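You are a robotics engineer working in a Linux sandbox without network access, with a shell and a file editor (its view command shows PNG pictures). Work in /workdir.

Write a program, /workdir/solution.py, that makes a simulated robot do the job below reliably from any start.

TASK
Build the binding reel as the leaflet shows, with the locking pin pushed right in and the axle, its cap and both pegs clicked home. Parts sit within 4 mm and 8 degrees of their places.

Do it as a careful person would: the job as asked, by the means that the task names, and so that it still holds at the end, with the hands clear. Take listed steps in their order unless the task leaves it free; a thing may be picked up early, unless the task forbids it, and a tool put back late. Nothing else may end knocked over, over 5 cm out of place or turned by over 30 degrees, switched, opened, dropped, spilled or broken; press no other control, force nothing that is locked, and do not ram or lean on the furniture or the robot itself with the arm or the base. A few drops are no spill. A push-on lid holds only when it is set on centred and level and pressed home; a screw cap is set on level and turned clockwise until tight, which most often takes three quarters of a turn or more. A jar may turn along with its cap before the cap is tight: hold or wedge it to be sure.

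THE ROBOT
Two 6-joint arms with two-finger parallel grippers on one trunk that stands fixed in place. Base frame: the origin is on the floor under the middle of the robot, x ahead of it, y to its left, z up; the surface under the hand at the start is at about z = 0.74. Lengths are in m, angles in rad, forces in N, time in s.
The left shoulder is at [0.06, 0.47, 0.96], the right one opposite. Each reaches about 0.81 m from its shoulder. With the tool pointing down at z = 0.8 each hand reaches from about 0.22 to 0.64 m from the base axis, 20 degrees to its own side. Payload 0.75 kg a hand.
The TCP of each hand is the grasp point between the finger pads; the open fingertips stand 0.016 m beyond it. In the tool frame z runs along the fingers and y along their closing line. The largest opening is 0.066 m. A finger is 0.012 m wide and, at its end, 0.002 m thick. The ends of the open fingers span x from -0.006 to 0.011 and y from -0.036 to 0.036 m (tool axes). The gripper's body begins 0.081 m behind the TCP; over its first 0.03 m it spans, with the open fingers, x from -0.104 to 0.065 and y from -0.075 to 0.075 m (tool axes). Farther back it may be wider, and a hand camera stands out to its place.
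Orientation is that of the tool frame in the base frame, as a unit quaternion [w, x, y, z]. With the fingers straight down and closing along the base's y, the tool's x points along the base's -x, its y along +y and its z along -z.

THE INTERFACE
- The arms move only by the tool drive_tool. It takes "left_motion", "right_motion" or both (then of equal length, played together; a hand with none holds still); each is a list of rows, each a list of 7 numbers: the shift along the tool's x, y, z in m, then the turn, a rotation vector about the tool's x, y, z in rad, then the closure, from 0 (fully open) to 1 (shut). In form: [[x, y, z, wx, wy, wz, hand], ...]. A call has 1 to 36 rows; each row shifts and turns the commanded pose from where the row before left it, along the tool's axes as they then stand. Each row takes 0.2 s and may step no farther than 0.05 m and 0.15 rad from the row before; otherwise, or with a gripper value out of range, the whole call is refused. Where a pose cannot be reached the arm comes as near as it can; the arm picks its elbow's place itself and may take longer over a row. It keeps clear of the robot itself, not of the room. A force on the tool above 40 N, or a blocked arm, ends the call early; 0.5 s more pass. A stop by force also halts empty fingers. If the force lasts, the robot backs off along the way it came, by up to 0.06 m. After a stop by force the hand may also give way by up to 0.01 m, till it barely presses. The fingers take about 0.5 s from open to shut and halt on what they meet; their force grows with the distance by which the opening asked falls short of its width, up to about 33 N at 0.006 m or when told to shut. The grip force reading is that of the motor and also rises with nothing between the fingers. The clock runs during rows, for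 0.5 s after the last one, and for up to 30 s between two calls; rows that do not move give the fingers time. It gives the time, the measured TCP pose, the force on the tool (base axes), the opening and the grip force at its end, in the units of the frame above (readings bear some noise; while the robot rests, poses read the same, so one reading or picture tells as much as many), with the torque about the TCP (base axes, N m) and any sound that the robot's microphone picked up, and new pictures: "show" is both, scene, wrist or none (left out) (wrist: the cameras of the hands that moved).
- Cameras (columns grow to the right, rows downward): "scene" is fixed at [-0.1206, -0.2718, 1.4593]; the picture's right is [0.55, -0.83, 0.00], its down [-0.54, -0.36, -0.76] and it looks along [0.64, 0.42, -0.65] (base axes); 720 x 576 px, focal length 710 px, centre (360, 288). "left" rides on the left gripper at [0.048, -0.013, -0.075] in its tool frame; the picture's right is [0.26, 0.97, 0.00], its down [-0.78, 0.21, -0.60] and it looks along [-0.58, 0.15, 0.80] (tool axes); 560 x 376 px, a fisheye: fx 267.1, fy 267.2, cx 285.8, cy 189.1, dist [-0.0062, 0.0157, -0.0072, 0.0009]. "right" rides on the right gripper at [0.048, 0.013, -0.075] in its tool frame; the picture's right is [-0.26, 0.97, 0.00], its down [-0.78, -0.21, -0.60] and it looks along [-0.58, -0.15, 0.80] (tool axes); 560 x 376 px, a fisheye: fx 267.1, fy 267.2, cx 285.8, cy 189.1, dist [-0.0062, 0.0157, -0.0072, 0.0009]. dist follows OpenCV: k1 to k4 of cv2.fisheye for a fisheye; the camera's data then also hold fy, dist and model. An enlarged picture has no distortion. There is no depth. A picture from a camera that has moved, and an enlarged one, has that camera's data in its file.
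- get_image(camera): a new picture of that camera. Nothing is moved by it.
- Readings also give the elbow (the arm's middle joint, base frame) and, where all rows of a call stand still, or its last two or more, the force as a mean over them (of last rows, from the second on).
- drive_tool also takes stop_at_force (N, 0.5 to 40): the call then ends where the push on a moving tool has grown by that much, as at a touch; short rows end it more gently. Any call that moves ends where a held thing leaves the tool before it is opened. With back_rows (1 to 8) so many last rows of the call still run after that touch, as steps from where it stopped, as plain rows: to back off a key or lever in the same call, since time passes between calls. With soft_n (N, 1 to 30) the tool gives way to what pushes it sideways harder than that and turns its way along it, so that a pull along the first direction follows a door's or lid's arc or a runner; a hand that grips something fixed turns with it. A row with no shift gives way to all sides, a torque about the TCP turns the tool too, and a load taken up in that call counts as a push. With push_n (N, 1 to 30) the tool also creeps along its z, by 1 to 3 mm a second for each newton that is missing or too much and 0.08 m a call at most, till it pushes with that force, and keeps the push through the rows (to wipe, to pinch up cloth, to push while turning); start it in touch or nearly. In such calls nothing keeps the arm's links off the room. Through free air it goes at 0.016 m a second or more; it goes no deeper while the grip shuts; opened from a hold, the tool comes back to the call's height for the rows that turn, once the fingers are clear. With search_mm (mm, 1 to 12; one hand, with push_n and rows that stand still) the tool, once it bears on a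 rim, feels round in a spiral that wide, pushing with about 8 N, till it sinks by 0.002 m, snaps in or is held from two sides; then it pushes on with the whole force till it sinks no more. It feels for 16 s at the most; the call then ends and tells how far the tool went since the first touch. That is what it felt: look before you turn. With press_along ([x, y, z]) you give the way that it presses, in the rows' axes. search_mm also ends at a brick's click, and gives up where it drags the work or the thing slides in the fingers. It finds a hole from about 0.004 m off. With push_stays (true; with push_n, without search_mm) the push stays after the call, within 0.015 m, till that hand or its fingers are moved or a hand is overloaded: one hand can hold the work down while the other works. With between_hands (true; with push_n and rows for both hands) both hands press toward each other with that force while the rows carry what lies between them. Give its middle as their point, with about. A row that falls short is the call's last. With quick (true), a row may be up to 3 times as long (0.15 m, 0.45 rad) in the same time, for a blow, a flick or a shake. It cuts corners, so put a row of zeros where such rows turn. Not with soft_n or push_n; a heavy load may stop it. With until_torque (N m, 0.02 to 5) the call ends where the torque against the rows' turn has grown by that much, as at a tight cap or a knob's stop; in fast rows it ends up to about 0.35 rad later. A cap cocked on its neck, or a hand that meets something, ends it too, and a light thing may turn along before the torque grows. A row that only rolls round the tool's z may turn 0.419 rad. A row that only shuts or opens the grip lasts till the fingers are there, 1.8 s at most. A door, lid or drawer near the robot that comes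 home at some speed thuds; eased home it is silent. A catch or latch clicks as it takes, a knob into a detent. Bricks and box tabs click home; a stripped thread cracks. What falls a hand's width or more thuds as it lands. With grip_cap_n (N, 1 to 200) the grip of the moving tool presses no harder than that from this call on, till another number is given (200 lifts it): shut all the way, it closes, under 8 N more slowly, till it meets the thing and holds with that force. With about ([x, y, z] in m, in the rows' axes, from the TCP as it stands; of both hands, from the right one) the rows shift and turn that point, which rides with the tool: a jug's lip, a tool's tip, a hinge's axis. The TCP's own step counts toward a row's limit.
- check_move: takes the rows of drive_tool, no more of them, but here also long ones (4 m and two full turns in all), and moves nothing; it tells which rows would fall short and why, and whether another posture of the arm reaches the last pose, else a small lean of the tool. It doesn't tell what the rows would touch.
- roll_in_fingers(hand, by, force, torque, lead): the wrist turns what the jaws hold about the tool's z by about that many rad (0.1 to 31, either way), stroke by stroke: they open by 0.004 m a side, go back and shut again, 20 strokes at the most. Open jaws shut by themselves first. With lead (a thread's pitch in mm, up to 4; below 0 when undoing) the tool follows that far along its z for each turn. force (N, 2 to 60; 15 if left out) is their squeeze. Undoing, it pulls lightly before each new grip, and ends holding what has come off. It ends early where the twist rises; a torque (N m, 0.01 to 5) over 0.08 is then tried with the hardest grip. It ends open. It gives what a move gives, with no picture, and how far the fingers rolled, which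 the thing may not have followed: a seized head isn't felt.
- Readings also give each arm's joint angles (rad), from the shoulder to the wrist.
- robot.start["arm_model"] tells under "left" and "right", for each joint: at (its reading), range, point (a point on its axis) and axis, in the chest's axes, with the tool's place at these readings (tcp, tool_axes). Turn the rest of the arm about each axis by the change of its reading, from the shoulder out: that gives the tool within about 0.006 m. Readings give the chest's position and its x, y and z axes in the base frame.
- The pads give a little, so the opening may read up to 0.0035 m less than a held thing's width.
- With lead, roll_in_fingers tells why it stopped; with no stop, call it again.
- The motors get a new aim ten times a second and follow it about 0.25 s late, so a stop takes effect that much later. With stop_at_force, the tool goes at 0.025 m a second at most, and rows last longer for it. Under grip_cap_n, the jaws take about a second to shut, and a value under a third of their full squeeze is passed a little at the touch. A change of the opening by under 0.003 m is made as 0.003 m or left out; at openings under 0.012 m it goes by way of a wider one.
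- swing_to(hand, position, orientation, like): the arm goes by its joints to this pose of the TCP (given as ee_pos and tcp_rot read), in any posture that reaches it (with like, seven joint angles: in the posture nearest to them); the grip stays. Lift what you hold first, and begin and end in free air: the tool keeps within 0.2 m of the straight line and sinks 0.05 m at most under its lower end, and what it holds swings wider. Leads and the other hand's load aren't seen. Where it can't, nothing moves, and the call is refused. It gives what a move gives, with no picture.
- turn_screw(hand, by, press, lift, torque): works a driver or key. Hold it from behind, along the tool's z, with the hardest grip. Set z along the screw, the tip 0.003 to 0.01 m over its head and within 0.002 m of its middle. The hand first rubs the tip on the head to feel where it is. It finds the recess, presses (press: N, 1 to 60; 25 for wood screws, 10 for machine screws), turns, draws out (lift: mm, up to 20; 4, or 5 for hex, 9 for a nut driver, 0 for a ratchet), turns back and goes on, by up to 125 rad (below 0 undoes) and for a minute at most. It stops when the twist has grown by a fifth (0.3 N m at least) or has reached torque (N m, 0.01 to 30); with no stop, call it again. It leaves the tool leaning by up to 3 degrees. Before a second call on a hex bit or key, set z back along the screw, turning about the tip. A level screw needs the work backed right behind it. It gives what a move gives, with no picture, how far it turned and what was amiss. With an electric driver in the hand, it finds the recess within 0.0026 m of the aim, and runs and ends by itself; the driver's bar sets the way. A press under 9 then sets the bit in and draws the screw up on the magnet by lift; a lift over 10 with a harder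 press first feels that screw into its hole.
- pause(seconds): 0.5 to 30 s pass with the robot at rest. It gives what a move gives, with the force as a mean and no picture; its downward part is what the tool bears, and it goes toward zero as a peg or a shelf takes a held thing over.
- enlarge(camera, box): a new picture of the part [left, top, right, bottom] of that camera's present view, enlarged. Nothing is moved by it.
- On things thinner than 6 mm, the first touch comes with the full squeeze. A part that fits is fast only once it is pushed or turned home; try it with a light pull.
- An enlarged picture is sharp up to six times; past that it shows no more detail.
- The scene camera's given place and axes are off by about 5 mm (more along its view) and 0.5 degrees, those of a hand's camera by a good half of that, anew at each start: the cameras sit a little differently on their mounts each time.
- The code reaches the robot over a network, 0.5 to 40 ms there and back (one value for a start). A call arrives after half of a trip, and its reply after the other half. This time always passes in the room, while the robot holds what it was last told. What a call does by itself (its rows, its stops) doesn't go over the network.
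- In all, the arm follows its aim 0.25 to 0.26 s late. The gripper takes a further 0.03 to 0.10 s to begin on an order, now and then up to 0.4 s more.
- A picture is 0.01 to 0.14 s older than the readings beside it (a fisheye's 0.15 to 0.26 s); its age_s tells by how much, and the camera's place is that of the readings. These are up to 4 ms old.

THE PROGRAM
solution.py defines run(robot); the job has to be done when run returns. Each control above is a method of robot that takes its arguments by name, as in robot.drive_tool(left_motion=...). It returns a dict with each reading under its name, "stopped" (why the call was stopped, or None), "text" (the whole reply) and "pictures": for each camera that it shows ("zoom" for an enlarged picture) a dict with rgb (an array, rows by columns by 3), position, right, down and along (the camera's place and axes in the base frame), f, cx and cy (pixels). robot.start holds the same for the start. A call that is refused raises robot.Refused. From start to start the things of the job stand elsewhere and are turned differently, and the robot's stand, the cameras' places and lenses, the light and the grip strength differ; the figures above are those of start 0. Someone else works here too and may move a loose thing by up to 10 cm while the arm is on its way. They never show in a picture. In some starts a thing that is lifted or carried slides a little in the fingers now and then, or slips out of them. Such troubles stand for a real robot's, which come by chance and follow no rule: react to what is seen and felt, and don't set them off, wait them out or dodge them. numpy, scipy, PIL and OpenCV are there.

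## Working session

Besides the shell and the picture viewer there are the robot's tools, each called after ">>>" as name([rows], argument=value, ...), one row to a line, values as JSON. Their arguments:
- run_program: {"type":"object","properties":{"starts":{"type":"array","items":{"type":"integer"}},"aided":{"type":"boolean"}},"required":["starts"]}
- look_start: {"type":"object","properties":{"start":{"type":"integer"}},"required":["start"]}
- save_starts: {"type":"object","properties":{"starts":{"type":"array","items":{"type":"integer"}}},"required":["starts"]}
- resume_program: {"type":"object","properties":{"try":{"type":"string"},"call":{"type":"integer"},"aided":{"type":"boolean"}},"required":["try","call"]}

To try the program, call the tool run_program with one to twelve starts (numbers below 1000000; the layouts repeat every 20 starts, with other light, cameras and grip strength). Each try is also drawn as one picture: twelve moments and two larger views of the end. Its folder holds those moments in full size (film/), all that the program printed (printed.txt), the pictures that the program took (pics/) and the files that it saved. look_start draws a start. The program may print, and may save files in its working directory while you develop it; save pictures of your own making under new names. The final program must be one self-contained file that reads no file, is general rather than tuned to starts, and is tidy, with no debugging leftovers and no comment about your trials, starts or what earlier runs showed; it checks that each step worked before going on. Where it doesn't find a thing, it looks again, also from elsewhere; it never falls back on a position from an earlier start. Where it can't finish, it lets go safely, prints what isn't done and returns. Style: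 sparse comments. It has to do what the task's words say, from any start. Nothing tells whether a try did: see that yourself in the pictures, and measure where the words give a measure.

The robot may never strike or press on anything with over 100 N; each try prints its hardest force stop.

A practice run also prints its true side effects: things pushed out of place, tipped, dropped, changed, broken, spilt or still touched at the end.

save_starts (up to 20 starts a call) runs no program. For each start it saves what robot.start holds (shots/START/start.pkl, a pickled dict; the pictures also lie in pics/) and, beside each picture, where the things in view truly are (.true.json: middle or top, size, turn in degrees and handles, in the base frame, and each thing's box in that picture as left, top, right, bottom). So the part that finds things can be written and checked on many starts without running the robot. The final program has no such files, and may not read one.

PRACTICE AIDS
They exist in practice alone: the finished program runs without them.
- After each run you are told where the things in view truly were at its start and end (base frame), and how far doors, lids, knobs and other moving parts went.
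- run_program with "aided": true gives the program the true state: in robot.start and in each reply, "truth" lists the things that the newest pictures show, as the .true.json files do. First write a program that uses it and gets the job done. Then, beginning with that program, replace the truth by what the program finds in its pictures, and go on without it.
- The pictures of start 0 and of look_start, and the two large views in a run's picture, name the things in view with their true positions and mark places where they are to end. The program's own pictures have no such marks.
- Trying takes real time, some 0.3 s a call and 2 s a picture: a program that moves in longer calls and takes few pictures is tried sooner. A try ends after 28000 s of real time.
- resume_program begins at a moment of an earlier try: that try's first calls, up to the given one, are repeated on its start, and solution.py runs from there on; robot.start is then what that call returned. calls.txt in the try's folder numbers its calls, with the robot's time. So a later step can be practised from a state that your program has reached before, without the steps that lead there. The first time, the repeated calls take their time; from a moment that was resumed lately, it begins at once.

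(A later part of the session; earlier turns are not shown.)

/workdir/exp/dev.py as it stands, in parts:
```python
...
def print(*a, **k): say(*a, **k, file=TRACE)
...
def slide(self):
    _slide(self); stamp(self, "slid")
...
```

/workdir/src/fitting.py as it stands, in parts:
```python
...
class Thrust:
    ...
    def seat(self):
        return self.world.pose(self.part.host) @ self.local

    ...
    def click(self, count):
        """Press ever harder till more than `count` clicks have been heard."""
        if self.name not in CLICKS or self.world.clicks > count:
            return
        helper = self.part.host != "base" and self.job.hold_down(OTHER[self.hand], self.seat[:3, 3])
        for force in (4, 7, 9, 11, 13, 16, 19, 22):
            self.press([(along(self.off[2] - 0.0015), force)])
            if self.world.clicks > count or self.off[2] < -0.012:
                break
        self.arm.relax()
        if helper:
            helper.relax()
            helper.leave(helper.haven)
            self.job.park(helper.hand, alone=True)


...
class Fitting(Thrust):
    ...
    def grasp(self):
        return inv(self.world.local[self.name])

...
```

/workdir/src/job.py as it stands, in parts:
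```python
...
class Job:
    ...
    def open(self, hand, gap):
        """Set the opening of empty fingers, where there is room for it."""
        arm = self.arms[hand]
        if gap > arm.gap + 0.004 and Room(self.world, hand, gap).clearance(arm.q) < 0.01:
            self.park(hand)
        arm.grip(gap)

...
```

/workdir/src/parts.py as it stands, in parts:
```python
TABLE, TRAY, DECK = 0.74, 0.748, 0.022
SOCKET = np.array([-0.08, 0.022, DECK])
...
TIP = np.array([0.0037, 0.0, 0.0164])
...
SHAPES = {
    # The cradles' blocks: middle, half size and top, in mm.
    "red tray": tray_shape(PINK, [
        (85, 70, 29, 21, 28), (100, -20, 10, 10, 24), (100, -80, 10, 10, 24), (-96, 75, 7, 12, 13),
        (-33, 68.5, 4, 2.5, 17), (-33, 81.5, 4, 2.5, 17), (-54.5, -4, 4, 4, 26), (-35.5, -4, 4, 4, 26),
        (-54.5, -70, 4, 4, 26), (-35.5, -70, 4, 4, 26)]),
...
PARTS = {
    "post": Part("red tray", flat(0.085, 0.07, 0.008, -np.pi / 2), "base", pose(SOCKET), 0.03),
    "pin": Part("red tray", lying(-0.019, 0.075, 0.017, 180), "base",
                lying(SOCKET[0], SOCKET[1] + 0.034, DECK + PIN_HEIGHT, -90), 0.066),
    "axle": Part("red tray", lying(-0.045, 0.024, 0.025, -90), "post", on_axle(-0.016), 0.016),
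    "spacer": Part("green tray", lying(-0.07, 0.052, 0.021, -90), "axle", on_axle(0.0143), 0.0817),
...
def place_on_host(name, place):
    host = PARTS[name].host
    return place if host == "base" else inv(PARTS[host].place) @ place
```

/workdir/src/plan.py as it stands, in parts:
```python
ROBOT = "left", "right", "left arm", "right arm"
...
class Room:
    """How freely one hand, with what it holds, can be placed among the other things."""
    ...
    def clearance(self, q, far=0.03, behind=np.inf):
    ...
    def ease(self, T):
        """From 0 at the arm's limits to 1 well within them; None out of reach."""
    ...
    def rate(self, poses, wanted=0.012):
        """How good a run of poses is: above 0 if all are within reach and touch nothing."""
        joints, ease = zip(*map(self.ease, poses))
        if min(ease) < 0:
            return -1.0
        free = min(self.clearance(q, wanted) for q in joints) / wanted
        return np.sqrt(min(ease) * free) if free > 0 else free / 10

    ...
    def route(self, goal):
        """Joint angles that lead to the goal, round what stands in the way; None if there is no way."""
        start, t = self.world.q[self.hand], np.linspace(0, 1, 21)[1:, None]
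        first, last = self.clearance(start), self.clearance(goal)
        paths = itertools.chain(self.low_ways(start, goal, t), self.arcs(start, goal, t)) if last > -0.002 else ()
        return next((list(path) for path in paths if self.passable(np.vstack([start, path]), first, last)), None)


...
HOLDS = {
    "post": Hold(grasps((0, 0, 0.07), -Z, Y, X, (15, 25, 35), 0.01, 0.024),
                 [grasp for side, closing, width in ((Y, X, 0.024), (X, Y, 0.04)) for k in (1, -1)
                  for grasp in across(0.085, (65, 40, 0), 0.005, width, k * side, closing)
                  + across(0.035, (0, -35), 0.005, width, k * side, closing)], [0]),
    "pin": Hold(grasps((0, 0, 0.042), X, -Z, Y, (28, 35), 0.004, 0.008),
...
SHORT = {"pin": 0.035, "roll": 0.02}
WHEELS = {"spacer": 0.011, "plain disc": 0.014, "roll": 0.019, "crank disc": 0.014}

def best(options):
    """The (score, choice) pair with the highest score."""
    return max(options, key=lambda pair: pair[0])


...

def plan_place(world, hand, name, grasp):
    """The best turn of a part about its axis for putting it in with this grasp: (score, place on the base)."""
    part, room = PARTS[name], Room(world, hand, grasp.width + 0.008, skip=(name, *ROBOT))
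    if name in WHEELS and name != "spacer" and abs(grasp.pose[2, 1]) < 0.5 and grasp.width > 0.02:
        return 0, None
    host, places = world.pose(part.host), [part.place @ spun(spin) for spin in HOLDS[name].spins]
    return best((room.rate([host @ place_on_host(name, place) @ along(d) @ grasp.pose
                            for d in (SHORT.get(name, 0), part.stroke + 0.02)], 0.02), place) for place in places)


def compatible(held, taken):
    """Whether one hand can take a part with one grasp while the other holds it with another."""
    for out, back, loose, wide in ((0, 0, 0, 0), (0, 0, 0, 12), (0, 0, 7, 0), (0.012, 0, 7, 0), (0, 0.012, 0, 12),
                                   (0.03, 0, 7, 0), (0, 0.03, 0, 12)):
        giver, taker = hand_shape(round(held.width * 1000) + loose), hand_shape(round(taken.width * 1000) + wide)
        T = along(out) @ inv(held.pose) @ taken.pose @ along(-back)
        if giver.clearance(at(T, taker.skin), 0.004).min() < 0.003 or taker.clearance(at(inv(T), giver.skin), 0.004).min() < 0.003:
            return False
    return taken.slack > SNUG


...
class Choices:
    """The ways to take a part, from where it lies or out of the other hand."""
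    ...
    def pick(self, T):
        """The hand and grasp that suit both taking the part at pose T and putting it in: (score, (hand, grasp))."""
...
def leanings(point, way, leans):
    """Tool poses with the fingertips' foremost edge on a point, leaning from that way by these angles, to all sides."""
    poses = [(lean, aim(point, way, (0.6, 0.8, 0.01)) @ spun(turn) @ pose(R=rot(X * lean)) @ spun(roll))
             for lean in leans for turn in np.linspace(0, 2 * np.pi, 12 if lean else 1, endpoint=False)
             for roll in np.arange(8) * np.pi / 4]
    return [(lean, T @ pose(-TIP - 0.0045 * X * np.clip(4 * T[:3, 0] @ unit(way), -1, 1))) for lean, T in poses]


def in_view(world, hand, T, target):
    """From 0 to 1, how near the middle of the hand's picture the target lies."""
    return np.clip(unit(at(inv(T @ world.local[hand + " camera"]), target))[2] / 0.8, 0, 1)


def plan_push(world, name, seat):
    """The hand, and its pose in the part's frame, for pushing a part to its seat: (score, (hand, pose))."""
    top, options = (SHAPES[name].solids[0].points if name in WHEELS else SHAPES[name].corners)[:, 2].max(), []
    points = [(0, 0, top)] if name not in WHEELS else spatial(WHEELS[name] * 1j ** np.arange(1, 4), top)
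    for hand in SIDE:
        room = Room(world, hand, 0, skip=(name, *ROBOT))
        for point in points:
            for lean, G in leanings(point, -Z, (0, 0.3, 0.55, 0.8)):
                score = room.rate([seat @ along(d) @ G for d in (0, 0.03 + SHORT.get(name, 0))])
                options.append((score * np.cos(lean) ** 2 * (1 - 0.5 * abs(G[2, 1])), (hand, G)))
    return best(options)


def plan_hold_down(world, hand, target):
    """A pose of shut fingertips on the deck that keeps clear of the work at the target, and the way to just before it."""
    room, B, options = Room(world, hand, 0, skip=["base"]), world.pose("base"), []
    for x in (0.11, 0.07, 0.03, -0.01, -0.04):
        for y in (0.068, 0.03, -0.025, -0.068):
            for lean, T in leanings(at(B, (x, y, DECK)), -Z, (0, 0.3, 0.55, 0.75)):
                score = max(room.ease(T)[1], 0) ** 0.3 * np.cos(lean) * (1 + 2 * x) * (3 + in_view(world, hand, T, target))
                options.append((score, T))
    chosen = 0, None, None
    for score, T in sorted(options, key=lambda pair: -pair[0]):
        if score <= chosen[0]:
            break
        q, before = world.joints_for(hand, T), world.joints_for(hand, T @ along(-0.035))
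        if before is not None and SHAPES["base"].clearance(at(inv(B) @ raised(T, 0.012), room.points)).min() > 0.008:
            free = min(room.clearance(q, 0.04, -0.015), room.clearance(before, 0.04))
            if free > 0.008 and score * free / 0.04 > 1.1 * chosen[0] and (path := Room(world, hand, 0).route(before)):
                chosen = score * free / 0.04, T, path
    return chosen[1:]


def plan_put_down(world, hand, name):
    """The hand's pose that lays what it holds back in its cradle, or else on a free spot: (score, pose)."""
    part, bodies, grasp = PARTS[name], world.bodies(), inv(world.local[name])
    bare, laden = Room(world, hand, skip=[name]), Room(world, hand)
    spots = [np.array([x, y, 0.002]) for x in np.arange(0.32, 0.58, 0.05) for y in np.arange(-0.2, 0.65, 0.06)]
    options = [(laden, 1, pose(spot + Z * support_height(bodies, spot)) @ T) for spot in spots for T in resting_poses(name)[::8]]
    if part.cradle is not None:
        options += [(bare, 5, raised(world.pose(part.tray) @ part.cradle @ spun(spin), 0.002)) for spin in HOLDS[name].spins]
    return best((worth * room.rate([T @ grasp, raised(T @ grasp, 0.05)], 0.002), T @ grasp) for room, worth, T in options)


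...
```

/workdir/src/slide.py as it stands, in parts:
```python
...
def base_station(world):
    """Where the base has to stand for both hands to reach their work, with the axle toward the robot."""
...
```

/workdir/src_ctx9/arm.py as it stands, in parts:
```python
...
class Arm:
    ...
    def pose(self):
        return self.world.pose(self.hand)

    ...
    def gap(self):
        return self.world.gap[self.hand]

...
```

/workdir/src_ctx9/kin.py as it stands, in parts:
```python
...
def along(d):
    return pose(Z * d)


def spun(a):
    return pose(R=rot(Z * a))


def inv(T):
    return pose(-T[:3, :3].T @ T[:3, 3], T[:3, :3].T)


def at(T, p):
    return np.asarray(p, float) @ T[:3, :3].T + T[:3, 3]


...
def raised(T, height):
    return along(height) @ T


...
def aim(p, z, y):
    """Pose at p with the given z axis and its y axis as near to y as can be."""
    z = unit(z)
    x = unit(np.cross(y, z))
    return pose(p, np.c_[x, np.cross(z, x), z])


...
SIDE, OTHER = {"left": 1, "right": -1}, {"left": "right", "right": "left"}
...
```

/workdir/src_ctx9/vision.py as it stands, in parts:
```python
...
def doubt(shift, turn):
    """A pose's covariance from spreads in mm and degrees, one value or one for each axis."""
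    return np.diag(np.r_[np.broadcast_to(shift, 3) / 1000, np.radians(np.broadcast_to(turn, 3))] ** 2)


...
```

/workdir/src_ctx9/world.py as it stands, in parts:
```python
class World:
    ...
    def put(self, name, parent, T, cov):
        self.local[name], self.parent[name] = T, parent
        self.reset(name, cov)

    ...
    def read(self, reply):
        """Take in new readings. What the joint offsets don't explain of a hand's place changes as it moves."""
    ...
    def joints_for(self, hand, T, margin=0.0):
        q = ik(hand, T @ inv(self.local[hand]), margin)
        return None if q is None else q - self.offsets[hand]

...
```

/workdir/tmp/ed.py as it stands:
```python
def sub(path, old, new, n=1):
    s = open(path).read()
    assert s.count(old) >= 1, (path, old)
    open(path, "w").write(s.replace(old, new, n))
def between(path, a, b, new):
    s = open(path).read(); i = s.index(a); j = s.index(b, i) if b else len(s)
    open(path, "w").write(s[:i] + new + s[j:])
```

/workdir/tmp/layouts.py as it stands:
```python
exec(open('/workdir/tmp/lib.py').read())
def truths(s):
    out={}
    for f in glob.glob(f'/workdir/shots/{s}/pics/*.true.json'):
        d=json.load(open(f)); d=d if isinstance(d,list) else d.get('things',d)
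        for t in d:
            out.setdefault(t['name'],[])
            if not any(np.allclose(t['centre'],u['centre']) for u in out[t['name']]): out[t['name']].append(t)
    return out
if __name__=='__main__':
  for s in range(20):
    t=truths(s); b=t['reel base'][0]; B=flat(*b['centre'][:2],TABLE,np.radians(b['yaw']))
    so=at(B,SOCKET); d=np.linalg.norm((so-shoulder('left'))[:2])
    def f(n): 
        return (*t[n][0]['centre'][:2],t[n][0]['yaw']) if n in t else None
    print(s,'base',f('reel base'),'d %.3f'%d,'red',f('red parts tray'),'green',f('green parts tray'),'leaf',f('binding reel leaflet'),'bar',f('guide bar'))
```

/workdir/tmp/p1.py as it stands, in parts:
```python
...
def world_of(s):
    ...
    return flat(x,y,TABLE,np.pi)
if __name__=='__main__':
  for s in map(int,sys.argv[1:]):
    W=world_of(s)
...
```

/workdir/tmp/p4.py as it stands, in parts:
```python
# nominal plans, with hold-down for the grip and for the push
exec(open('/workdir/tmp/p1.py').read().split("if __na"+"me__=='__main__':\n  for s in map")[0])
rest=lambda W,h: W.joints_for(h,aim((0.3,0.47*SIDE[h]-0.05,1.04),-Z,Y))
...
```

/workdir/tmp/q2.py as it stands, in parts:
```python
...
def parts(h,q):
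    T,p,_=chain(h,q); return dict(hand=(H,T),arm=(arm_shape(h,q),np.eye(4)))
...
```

```bash
cd /workdir; kill -- -$(cat /tmp/bash_jobs.1000/3b5e3ddcab4a/pid); cat > tmp/p7.py <<'EOF'
# hold-down candidates
exec(open('/workdir/tmp/p1.py').read().split("if __na"+"me__=='__main__':\n  for s in map")[0])
rest=lambda W,h: W.joints_for(h,aim((0.3,0.47*SIDE[h]-0.05,1.04),-Z,Y))
def scene(s,name,push):
    W=world_of(s); W.local['base']=base_station(W)
    for h in SIDE: W.q[h]=rest(W,h)
    for n,p in PARTS.items():
        if n==name: break
        W.put(n,p.host,place_on_host(n,p.place),doubt(1,1))
    if push:
        W.put(n,p.host,place_on_host(n,p.place),doubt(1,1)); ps,(h,PG)=plan_push(W,n,W.pose(n)); T,gap=W.pose(n)@PG,0
    else:
        h,G=Choices(W,n).pick(W.pose(n))[1]; place=plan_place(W,h,n,G)[1]; T,gap=W.pose('base')@place@G.pose,G.width
        W.put(n,p.host,place_on_host(n,p.place),doubt(1,1))
    W.q[h]=W.joints_for(h,T); W.gap[h]=gap; W.gap[OTHER[h]]=0
    return W,OTHER[h],T
if __name__=='__main__':
  for a in sys.argv[1:]:
    s,name,push=a.split(':'); W,o,T=scene(int(s),name,int(push)); B=W.pose('base'); room=Room(W,o,0,skip=['base']); print(a,o,'worker z',T[:3,2],'x',T[:3,0])
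    for p in [(x,y,DECK) for x in (.11,.03,-.04,-.08,-.115) for y in (.07,-.03,-.068)]+[SOCKET+.12*Z]:
        R=[]
        for lean,H in leanings(at(B,p),-Z,(0,.3,.55,.75)):
            q,e=room.ease(H); b=W.joints_for(o,H@along(-.035))
            if e>0 and b is not None and SHAPES["base"].clearance(at(inv(B)@raised(H,.012),room.points)).min()>.008:
                R.append((min(room.clearance(q,.04,-.015),room.clearance(b,.04))*np.cos(lean)*e**.3,lean,e,b,H))
        R.sort(key=lambda r:-r[0])
        if R: print('  ',np.round(p,3),'%.0f lean %.2f ease %.2f'%(R[0][0]*1000,*R[0][1:3]),R[0][4][:3,2],'route',R[0][0]>.005 and bool(Room(W,o,0).route(R[0][3])),flush=True)
EOF
(python3 tmp/p7.py 10:axle:0 12:cap:1 > tmp/o1.txt 2>&1 & python3 tmp/p7.py 11:axle:0 1:cap:1 > tmp/o2.txt 2>&1; wait; cat tmp/o1.txt tmp/o2.txt)
```

```text
10:axle:0 right worker z [-0.01  0.5  -0.87] x [-1.   -0.02  0.  ]
   [0.11 0.07 0.02] 0 lean 0.75 ease 0.63 [-0.27  0.63 -0.73] route False
   [ 0.11 -0.03  0.02] -3 lean 0.75 ease 0.18 [ 0.08  0.68 -0.73] route False
   [0.03 0.07 0.02] -1 lean 0.75 ease 0.10 [ 0.08  0.68 -0.73] route False
   [-0.04  0.07  0.02] -3 lean 0.75 ease 0.18 [ 0.63  0.27 -0.73] route False
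   [-0.08  0.07  0.02] -2 lean 0.75 ease 0.19 [ 0.08  0.68 -0.73] route False
   [-0.12  0.07  0.02] -4 lean 0.75 ease 0.19 [ 0.41  0.55 -0.73] route False
   [-0.08  0.02  0.14] -17 lean 0.75 ease 0.12 [ 0.41  0.55 -0.73] route False
12:cap:1 right worker z [ 0.95  0.19 -0.24] x [-0.31  0.57 -0.76]
   [0.11 0.07 0.02] -1 lean 0.75 ease 0.12 [-0.27  0.63 -0.73] route False
   [0.03 0.07 0.02] 3 lean 0.75 ease 0.21 [ 0.08  0.68 -0.73] route False
11:axle:0 right worker z [ 0.02  0.17 -0.98] x [-0.99  0.1   0.  ]
   [0.11 0.07 0.02] 16 lean 0.55 ease 0.58 [ 0.06  0.52 -0.85] route True
   [ 0.11 -0.03  0.02] 7 lean 0.75 ease 0.23 [ 0.08  0.68 -0.73] route False
   [0.03 0.07 0.02] 10 lean 0.75 ease 0.52 [ 0.63  0.27 -0.73] route False
   [-0.04  0.07  0.02] 5 lean 0.75 ease 0.12 [ 0.41  0.55 -0.73] route False
   [-0.08  0.07  0.02] 0 lean 0.75 ease 0.23 [ 0.41  0.55 -0.73] route False
   [-0.12  0.07  0.02] -1 lean 0.75 ease 0.08 [ 0.08  0.68 -0.73] route False
   [-0.08  0.02  0.14] -15 lean 0.75 ease 0.25 [ 0.41  0.55 -0.73] route False
1:cap:1 right worker z [ 0.95 -0.06 -0.29] x [-0.28  0.14 -0.95]
   [0.11 0.07 0.02] -2 lean 0.30 ease 0.18 [-0.29  0.04 -0.96] route False
   [ 0.11 -0.03  0.02] -2 lean 0.75 ease 0.20 [-0.27  0.63 -0.73] route False
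   [ 0.11 -0.07  0.02] -18 lean 0.75 ease 0.24 [ 0.08  0.68 -0.73] route False
   [0.03 0.07 0.02] 5 lean 0.75 ease 0.47 [ 0.08  0.68 -0.73] route True
   [ 0.03 -0.03  0.02] -1 lean 0.55 ease 0.10 [ 0.06  0.52 -0.85] route False
   [-0.04  0.07  0.02] 6 lean 0.75 ease 0.65 [ 0.08  0.68 -0.73] route True
   [-0.04 -0.03  0.02] -1 lean 0.75 ease 0.17 [ 0.41  0.55 -0.73] route False
   [-0.08  0.07  0.02] 6 lean 0.75 ease 0.45 [ 0.08  0.68 -0.73] route True
   [-0.12  0.07  0.02] 8 lean 0.75 ease 0.28 [ 0.08  0.68 -0.73] route True
   [-0.08  0.02  0.14] 9 lean 0.75 ease 0.54 [ 0.08  0.68 -0.73] route True
```

```bash
cd /workdir; cat > tmp/e.py <<'EOF'
from ed import *
P='/workdir/src/plan.py'; J='/workdir/src/job.py'; S='/workdir/src/slide.py'; F='/workdir/src/fitting.py'; PA='/workdir/src/parts.py'
between(P,'def plan_place','def compatible','''def leaves_room(hand, name, T):
    """From 0 to 1, how well the hand at pose T keeps to its own side, where the other one has to hold the base down."""
    return np.clip(0.6 - 0.8 * SIDE[hand] * T[1, 2], 0.15, 1) if name in BRACED else 1


def plan_place(world, hand, name, grasp):
    """The best turn of a part about its axis for putting it in with this grasp: (score, place on the base)."""
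    part, room = PARTS[name], Room(world, hand, grasp.width + 0.008, skip=(name, *ROBOT))
    if name in WHEELS and name != "spacer" and abs(grasp.pose[2, 1]) < 0.5 and grasp.width > 0.02:
        return 0, None
    host, options = world.pose(part.host), []
    for place in [part.place @ spun(spin) for spin in HOLDS[name].spins]:
        poses = [host @ place_on_host(name, place) @ along(d) @ grasp.pose for d in (SHORT.get(name, 0), part.stroke + 0.02)]
        options.append((room.rate(poses, 0.02) * leaves_room(hand, name, poses[0]), place))
    return best(options)


''')
sub(P,'''WHEELS = {"spacer"''','''BRACED = "axle", "cap"
WHEELS = {"spacer"''')
sub(P,'''                options.append((score * np.cos(lean) ** 2 * (1 - 0.5 * abs(G[2, 1])), (hand, G)))''','''                options.append((score * np.cos(lean) ** 2 * (1 - 0.5 * abs(G[2, 1])) * leaves_room(hand, name, seat @ G), (hand, G)))''')
sub(F,'''helper = self.part.host != "base" and''','''helper = self.name in BRACED and''')
between(P,'def plan_hold_down','def plan_put_down','''def plan_hold_down(world, hand, target):
    """A pose of shut fingertips on the deck that keeps clear of the work at the target, and the way to just before it."""
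    room, B, options = Room(world, hand, 0, skip=["base"]), world.pose("base"), []
    for x, y in itertools.product((0.11, 0.07, 0.03, -0.01, -0.045), (0.068, 0.035, -0.035, -0.068)):
        for lean, T in leanings(at(B, (x, y, DECK)), -Z, (0, 0.3, 0.55, 0.75, 0.95)):
            if T[:3, 2] @ B[:3, 1] * y < 0.002:
                score = max(room.ease(T)[1], 0) ** 0.3 * np.cos(lean) * (1 + 2 * x) * (3 + in_view(world, hand, T, target))
                options.append((score, T))
    chosen = 0, None, None
    for score, T in sorted(options, key=lambda pair: -pair[0]):
        if score <= 1.1 * chosen[0]:
            break
        free, before = room.clearance(world.joints_for(hand, T), 0.035, -0.015), world.joints_for(hand, T @ along(-0.035))
        score *= min(free, -1 if before is None else room.clearance(before, 0.035)) / 0.035
        if (score > max(1.1 * chosen[0], 0.3)
                and SHAPES["base"].clearance(at(inv(B) @ raised(T, 0.012), room.points)).min() > 0.008
                and (path := Room(world, hand, 0).route(before))):
            chosen = score, T, path
    return chosen[1:]


''')
EOF
cd tmp && python3 e.py && cd .. && cat > tmp/p8.py <<'EOF'
exec(open('/workdir/tmp/p7.py').read().split("if __na"+"me__=='__main__':\n  for a")[0])
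for s in map(int,sys.argv[1:]):
    print(s,end=' ')
    for name,push in (('axle',0),('axle',1),('cap',0),('cap',1)):
        W,o,T=scene(s,name,push); t1=time.time(); seat=W.pose(name)
        H,path=plan_hold_down(W,o,seat[:3,3]); print(name,push,o[0],'wz',T[:3,2].round(1),end=' ')
        if path:
            W.q[o]=path[-1]; back=Room(W,o).route(rest(W,o))
            print('HD%.0f%s %s z%.1f (%.0fs)'%(Room(W,o,0,skip=['base']).clearance(W.joints_for(o,H),.04,-.015)*1000,'' if back else '!back',at(inv(W.pose('base'))@H,TIP)[:2].round(2),H[2,2],time.time()-t1),end=' | ')
        else: print('NONE',end=' | ')
    print(flush=True)
EOF
(timeout 500 python3 tmp/p8.py 10 1 12 0 3 > tmp/o1.txt 2>&1 & timeout 500 python3 tmp/p8.py 11 13 2 16 18 > tmp/o2.txt 2>&1; wait; cat tmp/o1.txt tmp/o2.txt)
```

```text
10 axle 0 r wz [ 0.  -0.8 -0.6] HD26 [0.03 0.06] z-0.9 (7s) | axle 1 r wz [ 0.7  0.1 -0.7] HD13 [-0.01  0.07] z-0.9 (22s) | cap 0 l wz [ 0.3  0.6 -0.7] HD30 [ 0.03 -0.07] z-0.7 (21s) | cap 1 r wz [ 0.7  0.1 -0.7] HD11 [0.03 0.07] z-0.7 (17s) | 
1 axle 0 r wz [-0.1 -0.9 -0.3] HD38 [0.11 0.07] z-1.0 (8s) | axle 1 r wz [ 0.9 -0.2 -0.3] HD26 [-0.01  0.06] z-0.9 (12s) | cap 0 l wz [ 0.4  0.4 -0.8] HD35 [ 0.11 -0.07] z-1.0 (11s) | cap 1 r wz [ 0.9 -0.2 -0.3] HD15 [0.11 0.07] z-0.7 (22s) | 
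12 axle 0 r wz [ 0.  -0.9 -0.3] HD35 [0.11 0.07] z-0.9 (5s) | axle 1 r wz [ 1.  -0.1 -0.3] HD17 [0.03 0.06] z-0.7 (7s) | cap 0 l wz [ 0.3  0.7 -0.6] HD40 [ 0.11 -0.06] z-0.9 (8s) | cap 1 r wz [ 1.  -0.1 -0.3] HD16 [0.07 0.07] z-0.7 (7s) | 
0 axle 0 r wz [-0.1 -0.6 -0.8] HD40 [0.11 0.07] z-1.0 (6s) | axle 1 r wz [ 0.9 -0.2 -0.3] HD20 [0.03 0.07] z-0.7 (16s) | cap 0 l wz [ 0.7  0.4 -0.6] HD37 [ 0.11 -0.07] z-1.0 (11s) | cap 1 r wz [ 0.9 -0.2 -0.3] HD19 [0.07 0.07] z-0.7 (13s) | 
3 axle 0 r wz [-0.1 -0.6 -0.8] HD35 [0.11 0.07] z-0.9 (8s) | axle 1 r wz [ 0.9 -0.2 -0.3] HD23 [0.03 0.06] z-0.7 (14s) | cap 0 l wz [ 0.4  0.6 -0.7] HD40 [ 0.11 -0.06] z-0.9 (12s) | cap 1 r wz [ 0.9 -0.2 -0.3] HD19 [0.07 0.07] z-0.7 (13s) | 
11 axle 0 r wz [-0.1 -0.6 -0.8] HD35 [0.07 0.07] z-0.9 (8s) | axle 1 r wz [ 0.9 -0.2 -0.3] HD16 [0.03 0.07] z-0.9 (16s) | cap 0 l wz [ 0.4  0.6 -0.7] HD35 [ 0.11 -0.07] z-1.0 (12s) | cap 1 r wz [ 0.9 -0.2 -0.3] HD25 [0.07 0.07] z-0.7 (16s) | 
13 axle 0 r wz [ 0.  -0.6 -0.8] HD35 [0.07 0.07] z-0.9 (6s) | axle 1 r wz [ 0.9 -0.4 -0.3] HD28 [0.07 0.07] z-0.7 (5s) | cap 0 l wz [ 0.3  0.7 -0.6] HD40 [ 0.11 -0.07] z-1.0 (12s) | cap 1 r wz [ 1.  -0.1 -0.3] HD20 [0.07 0.07] z-0.7 (13s) | 
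2 axle 0 r wz [-0.1 -0.6 -0.8] HD34 [0.11 0.07] z-1.0 (5s) | axle 1 r wz [ 0.9 -0.2 -0.3] HD21 [0.03 0.07] z-0.7 (16s) | cap 0 l wz [ 0.4  0.4 -0.8] HD35 [ 0.11 -0.07] z-1.0 (12s) | cap 1 r wz [ 0.9 -0.2 -0.3] HD15 [0.11 0.07] z-0.7 (18s) | 
16 axle 0 r wz [-0.1 -0.6 -0.8] HD30 [0.11 0.07] z-1.0 (8s) | axle 1 r wz [ 0.8 -0.5 -0.3] HD29 [-0.01  0.06] z-0.9 (8s) | cap 0 l wz [ 0.4  0.4 -0.8] HD35 [ 0.11 -0.07] z-1.0 (8s) | cap 1 r wz [ 0.9 -0.2 -0.3] HD26 [0.03 0.07] z-0.6 (14s) | 
18 axle 0 r wz [-0.1 -0.9 -0.3] HD35 [0.11 0.07] z-1.0 (8s) | axle 1 r wz [ 0.8 -0.5 -0.3] HD23 [0.07 0.07] z-0.9 (17s) | cap 0 l wz [ 0.4  0.4 -0.8] HD35 [ 0.11 -0.07] z-1.0 (9s) | cap 1 r wz [ 0.9 -0.2 -0.3] HD15 [0.11 0.07] z-0.7 (18s) | 
```

```bash
cd /workdir; grep -h "^place axle\|^place cap" runs/04[04]*/trace.txt | sort | awk '{printf "%s; ", $0}' | sed 's/place //g'
```

```text
axle 1.0 [ 0.01 -0.34 -0.94]; axle 1.0 [ 0.01 -0.94 -0.34]; axle 1.0 [ 0.02  0.5  -0.87]; axle 1.0 [ 0.04  0.17 -0.98]; axle 1.0 [ 0.06  0.34 -0.94]; axle 1.0 [ 0.08 -0.94 -0.34]; axle 1.0 [-0.   -0.17 -0.98]; axle 1.0 [-0.   -0.17 -0.99]; axle 1.0 [-0.  0. -1.]; axle 1.0 [-0.01  0.01 -1.  ]; axle 1.0 [-0.01  0.02 -1.  ]; axle 1.0 [-0.01  0.35 -0.94]; axle 1.0 [-0.02  0.5  -0.86]; axle 1.0 [-0.02  0.51 -0.86]; axle 1.0 [-0.02 -0.16 -0.99]; axle 1.0 [-0.02 -0.17 -0.99]; axle 1.0 [-0.02 -0.32 -0.95]; axle 1.0 [-0.03 -0.15 -0.99]; axle 1.0 [-0.03 -0.17 -0.99]; axle 1.0 [-0.03 -0.17 -0.99]; axle 1.0 [-0.03 -0.34 -0.94]; cap 0.13 [ 0.6   0.76 -0.26]; cap 0.2 [ 0.58  0.77 -0.25]; cap 0.25 [ 0.43  0.39 -0.81]; cap 0.27 [ 0.72  0.65 -0.26]; cap 0.28 [ 0.41  0.56 -0.72]; cap 0.29 [ 0.4   0.42 -0.81]; cap 0.3 [ 0.37  0.44 -0.82]; cap 0.3 [ 0.42  0.56 -0.72]; cap 0.31 [ 0.35  0.46 -0.82]; cap 0.32 [ 0.41  0.41 -0.81]; cap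 0.32 [ 0.41  0.56 -0.72]; cap 0.33 [ 0.35  0.45 -0.82]; cap 0.33 [ 0.69  0.42 -0.59]; cap 0.34 [ 0.42  0.39 -0.82]; cap 0.35 [ 0.36  0.46 -0.81]; cap 0.35 [ 0.4   0.42 -0.82]; cap 0.43 [ 0.65  0.37 -0.66]; 
```

```bash
cd /workdir; cat > tmp/e.py <<'EOF'
from ed import *
P='/workdir/src/plan.py'
sub(P,'np.clip(0.6 - 0.8 * SIDE[hand] * T[1, 2], 0.15, 1) if name','max(1 - 1.3 * (SIDE[hand] * T[1, 2] + 0.4) ** 2, 0.15) if name')
EOF
cd tmp && python3 e.py && cd .. && (timeout 400 python3 tmp/p8.py 10 1 > tmp/o1.txt 2>&1 & timeout 400 python3 tmp/p8.py 11 12 > tmp/o2.txt 2>&1; wait; cat tmp/o1.txt tmp/o2.txt); sed -i 's/for p in pics: p.rgb=p.rgb\*ratio.*/pass/' tmp/f14.py; timeout 300 python3 tmp/f14.py tw 044_start104 044_start108 044_start101 044_start107 044_start110 040_start41 040_start56 | cut -c1-220
```

```text
10 axle 0 r wz [ 0.  -0.3 -0.9] HD28 [0.03 0.07] z-0.9 (15s) | axle 1 r wz [ 0.7  0.1 -0.7] HD13 [-0.01  0.07] z-0.9 (19s) | cap 0 l wz [ 0.3  0.6 -0.7] HD30 [ 0.03 -0.07] z-0.7 (18s) | cap 1 r wz [ 0.7  0.1 -0.7] HD11 [0.03 0.07] z-0.7 (13s) | 
1 axle 0 r wz [-0.  -0.3 -0.9] HD35 [0.11 0.07] z-1.0 (10s) | axle 1 r wz [ 1.  -0.1 -0.3] HD28 [-0.01  0.06] z-0.9 (11s) | cap 0 l wz [ 0.4  0.4 -0.8] HD35 [ 0.11 -0.07] z-1.0 (10s) | cap 1 r wz [ 0.9 -0.2 -0.3] HD15 [0.11 0.07] z-0.7 (25s) | 
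11 axle 0 r wz [-0.  -0.3 -0.9] HD35 [0.07 0.07] z-0.9 (12s) | axle 1 r wz [ 1.  -0.1 -0.3] HD16 [-0.01  0.06] z-0.9 (18s) | cap 0 l wz [ 0.4  0.4 -0.8] HD35 [ 0.11 -0.07] z-1.0 (15s) | cap 1 r wz [ 0.9 -0.2 -0.3] HD25 [0.07 0.07] z-0.7 (14s) | 
12 axle 0 r wz [ 0.  -0.3 -0.9] HD35 [0.11 0.07] z-0.9 (5s) | axle 1 r wz [ 1.  -0.1 -0.3] HD17 [0.03 0.06] z-0.7 (8s) | cap 0 l wz [ 0.6  0.6 -0.5] HD40 [ 0.11 -0.07] z-0.9 (9s) | cap 1 r wz [ 1.  -0.1 -0.3] HD16 [0.07 0.07] z-0.7 (8s) | 
base 158 [0.91 0.91] [0.84 0.84] worst [(('l', '104', 120), np.float64(0.19), np.float64(0.14)), (('s', '104', 41), np.float64(0.97), np.float64(0.97))]
red tray 30 [0.82 0.82] [0.62 0.62] worst [(('l', '101', 129), np.float64(0.78), np.float64(0.68)), (('r', '110', 69), np.float64(0.79), np.float64(0.77))]
green tray 25 [0.68 0.68] [0.5  0.51] worst [(('r', '110', 69), np.float64(0.79), np.float64(0.78)), (('s', '104', 41), np.float64(0.61), np.float64(0.61))]
post 81 [0.85 0.85] [0.76 0.76] worst [(('l', '104', 198), np.float64(0.77), np.float64(0.77)), (('l', '104', 208), np.float64(0.76), np.float64(0.76))]
pin 22 [0.83 0.83] [0.71 0.71] worst [(('r', 't41', 243), np.float64(0.81), np.float64(0.8)), (('l', '104', 280), np.float64(0.89), np.float64(0.89))]
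axle 75 [0.8 0.8] [0.65 0.65] worst [(('l', '104', 323), np.float64(0.81), np.float64(0.81)), (('l', '104', 330), np.float64(0.8), np.float64(0.8))]
spacer 16 [0.78 0.78] [0.71 0.71] worst [(('r', '104', 397), np.float64(0.79), np.float64(0.79)), (('r', '104', 404), np.float64(0.76), np.float64(0.76))]
plain disc 16 [0.59 0.59] [0.44 0.44] worst [(('r', '104', 506), np.float64(0.45), np.float64(0.45)), (('r', '104', 516), np.float64(0.48), np.float64(0.48))]
roll 21 [0.7 0.7] [0.6 0.6] worst [(('r', '108', 481), np.float64(0.6), np.float64(0.59)), (('s', '101', 588), np.float64(0.81), np.float64(0.81))]
crank disc 12 [0.75 0.75] [0.67 0.67] worst [(('l', '108', 593), np.float64(0.81), np.float64(0.81)), (('s', '104', 630), np.float64(0.86), np.float64(0.86))]
cap 11 [0.69 0.69] [0.53 0.53] worst [(('r', '104', 701), np.float64(0.76), np.float64(0.76)), (('r', '104', 711), np.float64(0.75), np.float64(0.75))]
first peg 18 [0.81 0.81] [0.75 0.75] worst [(('l', '104', 753), np.float64(0.96), np.float64(0.96)), (('l', '104', 762), np.float64(0.79), np.float64(0.79))]
second peg 14 [0.82 0.82] [0.76 0.76] worst [(('l', '104', 858), np.float64(0.89), np.float64(0.89)), (('s', '108', 774), np.float64(0.75), np.float64(0.75))]
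bar 13 [0.88 0.88] [0.83 0.83] worst [(('l', '101', 888), np.float64(0.93), np.float64(0.93)), (('l', '104', 928), np.float64(0.93), np.float64(0.93))]
```

```bash
cd /workdir; rm -f tmp/a.png; python3 tmp/v.py 044_start109 700 479:1 486:1; cat src/shapes.py src/vision.py
```

```text
Solid = namedtuple("Solid", "planes colour points middle radius")


class Shape:
    """Convex solids that hide things, and the lines, rings and tubes that show as edges."""

    def __init__(self, tolerance=0.0001):
        self.solids, self.lines, self.rings, self.tubes, self.tolerance = [], [], [], [], tolerance

    def hull(self, points, colour):
        points = np.asarray(points, float)
        planes = np.unique(ConvexHull(points).equations.round(6), axis=0)
        middle = points.mean(0)
        self.solids.append(Solid(planes, colour, points, middle, np.linalg.norm(points - middle, axis=1).max()))
        return self

    def path(self, points, weight=1.0, hole=False):
        points = np.asarray(points, float)
        self.lines += [(a, b, weight, hole) for a, b in zip(points[:-1], points[1:])]
        return self

    def frame(self, x, y, z, weight=1.0, hole=False):
        return self.path([(x[i], y[j], z) for i, j in ((0, 0), (1, 0), (1, 1), (0, 1), (0, 0))], weight, hole)

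    def block(self, x, y, z, colour):
        return self.hull([(a, b, c) for a in x for b in y for c in z], colour)

    def beam(self, a, b, half):
        corners = aim((0, 0, 0), b - a, (0.6, 0.8, 0.01))[:3, :2] @ [[1, 1, -1, -1], [1, -1, 1, -1]] * half
        return self.hull(np.vstack([a + corners.T, b + corners.T]), BLACK)

    def box(self, x, y, z, colour, foot=1.0, top=1.0, sides=1.0):
        self.block(x, y, z, colour).frame(x, y, z[1], top).frame(x, y, z[0], foot)
        for a in x:
            for b in y:
                self.path([(a, b, z[0]), (a, b, z[1])], sides)
        return self

    def ring(self, centre, axis, radius, weight=1.0, hole=False):
        u = unit(np.cross(axis, X if abs(axis[0]) < 0.9 else Y))
        self.rings.append((np.asarray(centre, float), u * radius, np.cross(axis, u) * radius, weight, hole))
        return self

    def bore(self, centre, axis, radius, weight=1.0):
        return self.ring(centre, axis, radius, weight, True)

    def rod(self, z, radius, colour, bevel=(0, 0), ends=(1.0, 1.0), centre=(0, 0)):
        """A cylinder along z with bevelled ends; `ends` weighs the edges at either end."""
        c = np.r_[centre, 0.0]
        profile = [(z[0], radius - bevel[0]), (z[0] + bevel[0], radius), (z[1] - bevel[1], radius),
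                   (z[1], radius - bevel[1])]
        a = np.linspace(0, 2 * np.pi, 32 if radius > 0.02 else 16, endpoint=False)
        self.hull([c + (r * np.cos(t), r * np.sin(t), h) for h, r in set(profile) for t in a], colour)
        for (h, r), weight in dict(zip(profile, np.repeat(ends, 2))).items():
            self.ring(c + Z * h, Z, r, weight)
        self.tubes.append((c, profile[1][0], profile[2][0], radius))
        return self

    @cached_property
    def corners(self):
        return np.vstack([s.points for s in self.solids])

    @cached_property
    def middle(self):
        return (self.corners.min(0) + self.corners.max(0)) / 2

    @cached_property
    def radius(self):
        return np.linalg.norm(self.corners - self.middle, axis=1).max()

    def edges(self, eye, step):
        """Points on the edges as seen from `eye`: place, direction, weight, hole flag, edge number."""
        lines = list(self.lines)
        for c, z0, z1, radius in self.tubes:
            e = (eye - c)[:2]
            d = np.hypot(*e)
            if d > 1.2 * radius:
                for k in (1, -1):
                    a = np.arctan2(e[1], e[0]) + k * np.arccos(radius / d)
                    p = c + radius * np.array([np.cos(a), np.sin(a), 0])
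                    lines.append((p + Z * z0, p + Z * z1, 1.0, False))
        out = []
        for a, b, weight, hole in lines:
            n = int(np.clip(np.linalg.norm(b - a) / step, 2, 150))
            t = (np.arange(n)[:, None] + 0.75) / (n + 0.5)
            out.append(np.c_[a + t * (b - a), np.tile(np.r_[unit(b - a), weight, hole, len(out)], (n, 1))])
        for c, u, v, weight, hole in self.rings:
            n = int(np.clip(2 * np.pi * np.linalg.norm(u) / step, 12, 240))
            t = np.arange(n)[:, None] * 2 * np.pi / n
            out.append(np.c_[c + np.cos(t) * u + np.sin(t) * v, unit(np.cos(t) * v - np.sin(t) * u),
                             np.tile([weight, hole, len(out)], (n, 1))])
        out = np.vstack(out)
        out = out[out[:, 6] > 0]
        return out[:, :3], out[:, 3:6], out[:, 6], out[:, 7] > 0, out[:, 8].astype(int)

    def first_hit(self, eye, rays):
        """Distance along each ray to the shape (inf if missed) and the colour that it meets."""
        best, colour = np.full(len(rays), np.inf), np.zeros(len(rays), int)
        to = np.array([s.middle for s in self.solids]) - eye
        near = (to ** 2).sum(1) - np.maximum(rays @ to.T, 0) ** 2 < [s.radius ** 2 for s in self.solids]
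        for k in np.flatnonzero(near.any(0)):
            planes, i = self.solids[k].planes, np.flatnonzero(near[:, k])
            slope = rays[i] @ planes[:, :3].T
            t = -(planes[:, :3] @ eye + planes[:, 3]) / np.where(np.abs(slope) < 1e-9, 1e-9, slope)
            enter = np.where(slope < -1e-9, t, -np.inf).max(1)
            leave = np.where(slope > -1e-9, t, np.inf).min(1)
            hit = (enter < leave) & (enter > 0) & (enter < best[i])
            best[i[hit]], colour[i[hit]] = enter[hit], self.solids[k].colour
        return best, colour

    def clearance(self, points, far=0.05):
        """A lower bound on each point's distance from the shape, below 0 inside and `far` at the most."""
        out = np.full(len(points), far)
        for s in self.solids:
            i = np.flatnonzero(((points - s.middle) ** 2).sum(1) < (s.radius + far) ** 2)
            if len(i):
                out[i] = np.minimum(out[i], (points[i] @ s.planes[:, :3].T + s.planes[:, 3]).max(1))
        return out

    @cached_property
    def skin(self):
        """Points spread over the surface."""
        points = []
        for s in self.solids:
            for a, b, c in s.points[ConvexHull(s.points).simplices]:
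                n = int(np.linalg.norm([b - a, c - a, c - b], axis=1).max() / 0.01) + 1
                u, v = np.nonzero(np.add.outer(range(n + 1), range(n + 1)) <= n)
                points.append(a + np.outer(u / n, b - a) + np.outer(v / n, c - a))
        points = np.vstack(points)
        points = points[np.argsort(-np.linalg.norm(points - points.mean(0), axis=1))]
        return points[np.unique(np.floor(points / 0.009), axis=0, return_index=True)[1]]


class Picture:
    def __init__(self, data, white=(1, 1, 1)):
        self.rgb = np.asarray(data["rgb"], np.float32)[..., :3] / np.asarray(white, np.float32)
        self.tone = np.log(self.rgb + 25)
        self.size = np.array(self.rgb.shape[1::-1])
        self.f = np.array([data["f"], data.get("fy", data["f"])])
        self.centre = np.array([data["cx"], data["cy"]]) - 0.5
        self.dist = np.asarray(data["dist"]) if data.get("model") == "fisheye" else None
        u, _, v = np.linalg.svd(np.c_[data["right"], data["down"], data["along"]])
        self.pose = pose(data["position"], u @ v)

    def reduced(self, k):
        small = copy.copy(self)
        small.size = self.size // k
        w, h = small.size * k
        small.rgb = cv2.resize(self.rgb[:h, :w], tuple(small.size), interpolation=cv2.INTER_AREA)
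        small.tone, small.f, small.centre = np.log(small.rgb + 25), self.f / k, (self.centre + 0.5) / k - 0.5
        return small

    def project(self, p):
        if self.dist is None:
            return p[..., :2] / np.maximum(p[..., 2:], 1e-4) * self.f + self.centre
        r = np.linalg.norm(p[..., :2], axis=-1, keepdims=True) + 1e-9
        a = np.minimum(np.arctan2(r, p[..., 2:]), 1.7)
        return p[..., :2] / r * a * np.polyval(np.r_[self.dist[::-1], 1], a * a) * self.f + self.centre

    def rays(self, px):
        m = (np.asarray(px, float) - self.centre) / self.f
        if self.dist is None:
            return unit(np.concatenate([m, np.ones_like(m[..., :1])], -1))
        r = np.linalg.norm(m, axis=-1, keepdims=True) + 1e-9
        a = r
        for _ in range(5):
            a = r / np.polyval(np.r_[self.dist[::-1], 1], a * a)
        return np.concatenate([m / r * np.sin(a), np.cos(a)], -1)

    def shows(self, px, margin=3):
        ok = ((px > margin) & (px < self.size - 1 - margin)).all(-1)
        if self.dist is not None:
            ok &= np.linalg.norm(px - self.centre, axis=-1) < 0.5 * self.size[0] - margin
        return ok

    def sample(self, image, px):
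        px = px.astype(np.float32)
        return cv2.remap(image, px[..., 0], px[..., 1], cv2.INTER_LINEAR, borderMode=cv2.BORDER_REPLICATE)


def visible_edges(pic, shape, M, others, spacing=4.0):
    """The edge points of a shape at pose M (camera frame) that neither it nor the others hide."""
    eye = inv(M)[:3, 3]
    p, d, weight, hole, edge = shape.edges(eye, spacing * max(np.linalg.norm(eye - shape.middle), 0.05) / pic.f[0])
    c = at(M, p)
    px = pic.project(c)
    along = (pic.project(at(M, p + 1e-4 * d)) - px) / 1e-4
    depth = np.linalg.norm(c, axis=1)
    keep = (c[:, 2] > 0.01) & pic.shows(px) & (np.linalg.norm(along, axis=1) > 0.12 * pic.f[0] / depth)
    p, weight, hole, edge, c, px, along, depth = (a[keep] for a in (p, weight, hole, edge, c, px, along, depth))
    along = unit(along)
    normal = along[:, ::-1] * (1, -1)
    n = len(p)
    rays = np.vstack([unit(c), pic.rays(px - 2.5 * normal), pic.rays(px + 2.5 * normal)])
    near, colour = shape.first_hit(eye, rays @ M[:3, :3])
    keep = near[:n] > depth - 0.0008
    for other, N in others:
        t = other.first_hit(inv(N)[:3, 3], rays @ N[:3, :3])[0].reshape(3, n)
        keep &= (t[0] > depth - 0.0008) & (t[1:] > depth - 0.004).all(0)
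    colour = colour[n:].reshape(2, n).T
    colour[hole] = 0
    grad = np.stack([(normal * (pic.project(c + 1e-5 * a) - px)).sum(1) / 1e-5 for a in M[:3, :3].T], 1)
    J = np.c_[grad, np.cross(p, grad)]
    return {k: v[keep] for k, v in dict(p=p, px=px, normal=normal, along=along, J=J, weight=weight,
                                        colour=colour, edge=edge).items()}


def edge_peaks(pic, e, reach, count=6):
    """For each edge point, offsets and strengths of the likeliest picture edges across it."""
    s = np.arange(-reach - 3, reach + 4)
    line = e["px"][:, None] + s[None, :, None] * e["normal"][:, None]
    a, b, c = (pic.sample(pic.tone, line + k * e["along"][:, None]) for k in (-1.2, 0, 1.2))
    tone = (a + b + c) / 3
    across = np.linalg.norm(tone[:, 2:] - tone[:, :-2], axis=2)
    skew = np.linalg.norm((c - a)[:, :-2] + (c - a)[:, 1:-1] + (c - a)[:, 2:], axis=2) / 3.6
    lo, g, hi = across[:, 1:-3], across[:, 2:-2], across[:, 3:-1]
    offset = s[3:-3] + 0.5 * (lo - hi) / np.minimum(lo - 2 * g + hi, -1e-6)
    strength = ((g > lo) & (g >= hi) & (g > 0.03)) * g * g / (g * g + 0.1 ** 2)
    strength = strength / (1 + (skew[:, 2:-2] / (0.45 * g + 1e-6)) ** 4) * pic.shows(line[:, 3:-3])
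    rgb = np.exp(tone) - 25
    for side, part in enumerate((slice(1, -5), slice(5, -1))):
        for colour in set(e["colour"][:, side]) - {0}:
            i = e["colour"][:, side] == colour
            strength[i] *= 0.05 + 0.95 * looks_like(rgb[i, part], colour)
    best = np.argsort(-strength, axis=1)[:, :count]
    return np.take_along_axis(offset, best, 1), np.take_along_axis(strength, best, 1)


def settle(J, offset, strength, weight, prior, mean, starts, widths):
    """From each start, the pose step that best lays the model's edges on picture edges."""
    x = starts
    outer = (J[:, :, None] * J[:, None, :]).reshape(len(J), 36)
    for width in widths:
        gap = offset - (x @ J.T)[..., None]
        like = strength * np.exp(-0.5 * np.minimum((gap / np.reshape(width, (-1, 1))) ** 2, 60))
        total = like.sum(2) + 0.12
        w = like.sum(2) / total * weight / width ** 2
        pull = (like * offset).sum(2) / total * weight / width ** 2
        H = (w @ outer).reshape(-1, 6, 6)
        x = np.linalg.solve(H + prior, (pull @ J + prior @ mean)[..., None])[..., 0]
    gain = (np.log((like.max(2) + 0.12) / 0.12) * weight).sum(1)
    return x, gain - 0.5 * np.einsum("ki,ij,kj->k", x - mean, prior, x - mean), H, like.max(2)


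def step_of(M, N):
    D = inv(M) @ N
    return np.r_[D[:3, 3], rotvec(D[:3, :3])]


def stepped(M, x):
    return M @ pose(x[:3], rot(x[3:]))


# share: of the edge points that match; firm: the same for the shift that they bear out least.
Fit = namedtuple("Fit", "pose info pull share firm support")


def fit(pics, shape, M0, cov, others=(), tries=40):
    """Fit a shape's pose in the camera frame to the edges in pictures taken from one place.

    Returns a Fit, or None if too little of the shape is in view.
    """
    rng = np.random.default_rng(0)
    prior, root = np.linalg.inv(cov), np.linalg.cholesky(cov)
    M, stage, most = M0, 0, 8
    blur = shape.tolerance / np.linalg.norm(at(M0, shape.middle))
    pics = [pic.reduced(int(np.clip(blur * pic.f[0] + 0.3, 1, 4))) for pic in pics]
    while stage < 3:
        found, coarse = [], 1
        for pic in pics:
            e = visible_edges(pic, shape, M, others, 5.0 if stage == 0 else 3.0)
            if len(e["p"]) < 4:
                continue
            wide = np.percentile(np.linalg.norm(e["J"] @ root, axis=1), 80)
            k = int(min(wide / 9, np.ptp(e["px"], axis=0).max() / 50, most)) if stage == 0 else 1
            if k > 1:
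                pic, wide, coarse = pic.reduced(k), wide / k, max(coarse, k)
                e = visible_edges(pic, shape, M, others, 3.0)
            reach = int(np.clip(3 * wide, 6, 60)) if stage == 0 else 10 - 3 * stage
            if len(e["p"]):
                found.append((e["J"], *edge_peaks(pic, e, reach, 6 if stage == 0 else 3), e["weight"],
                              np.bincount(e["edge"])[e["edge"]], np.linalg.norm(e["J"][:, :3], axis=1)))
        if sum(len(f[0]) for f in found) < 12:
            return None
        J, offset, strength, weight, members, scale = map(np.concatenate, zip(*found))
        data = J, offset, strength, weight / np.sqrt(members), prior, step_of(M, M0)
        if stage == 0:
            spread = np.linalg.norm(J @ root, axis=1)
            x = np.vstack([np.zeros(6), rng.normal(size=(tries - 1, 6)) @ root.T * 1.2])
            x, score = settle(*data, x, [np.hypot(k * np.minimum(spread, 40), 1.3)
                                         for k in (0.4, 0.3, 0.2, 0.12, 0.06, 0.03, 0)])[:2]
            x = x[np.argsort(-score)[:1]]
            x = np.vstack([x, x + rng.normal(size=(tries // 2, 6)) @ root.T * min(0.5, 3 / np.median(spread))])
            widths = (1.6, 1.3, 1.0, 1.0, 0.8)
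        else:
            x, widths = np.zeros((1, 6)), (1.3, 1.0, 0.8, 0.8) if stage == 1 else (0.8, 0.6, 0.6)
        x, score, H, like = settle(*data, x, widths)
        best = np.argmax(score)
        M = stepped(M, x[best])
        if stage == 0 and most > 0 and (coarse > 1 or np.abs(J @ x[best]).max() > 10):
            root, most = np.linalg.cholesky(np.linalg.inv(prior + H[best] / 60)), coarse // 3
        else:
            stage += 1
    gap = offset - (J @ x[best])[:, None]
    gap = np.take_along_axis(gap, np.argmax(strength * np.exp(-gap ** 2), 1)[:, None], 1)[:, 0]
    match = like[best] / (like[best] + 0.12) * weight
    # The points of one edge share their errors, both of the picture and of the shape's measures.
    w = match / (0.3 + members * (0.15 ** 2 + (shape.tolerance * scale) ** 2))
    found, shifts = weight * (like[best] > 0.15), J[:, :3] / scale[:, None]
    firm = np.linalg.eigvals(np.linalg.solve((shifts.T * weight) @ shifts + 1e-6 * np.eye(3), (shifts.T * found) @ shifts))
    return Fit(M, (J.T * w) @ J, (J.T * w) @ gap, found.sum() / weight.sum(), firm.real.min(), match.sum())


def coloured(pic, shape, M, others):
    """How well the picture has the shape's own colours where the shape would be in sight."""
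    px = pic.project(at(M, shape.corners))
    px = np.stack(np.meshgrid(*np.linspace(px.min(0), px.max(0), 40).T), -1).reshape(-1, 2)
    rays = pic.rays(px)
    depth, colour = shape.first_hit(inv(M)[:3, 3], rays @ M[:3, :3])
    shown = np.isfinite(depth) & pic.shows(px)
    for other, N in others:
        shown &= other.first_hit(inv(N)[:3, 3], rays @ N[:3, :3])[0] > depth - 0.002
    rgb = pic.sample(pic.rgb, px[None])
    return sum((looks_like(rgb, c)[0] * shown * (colour == c)).sum() for c in set(colour)) / (shown.sum() + 1)


def adjoint(T):
    R, p = T[:3, :3], T[:3, 3]
    return np.block([[R, np.cross(p, R.T).T], [np.zeros((3, 3)), R]])


def doubt(shift, turn):
    """A pose's covariance from spreads in mm and degrees, one value or one for each axis."""
    return np.diag(np.r_[np.broadcast_to(shift, 3) / 1000, np.radians(np.broadcast_to(turn, 3))] ** 2)


def carried(cov, T):
    A = adjoint(T)
    return A @ cov @ A.T
```

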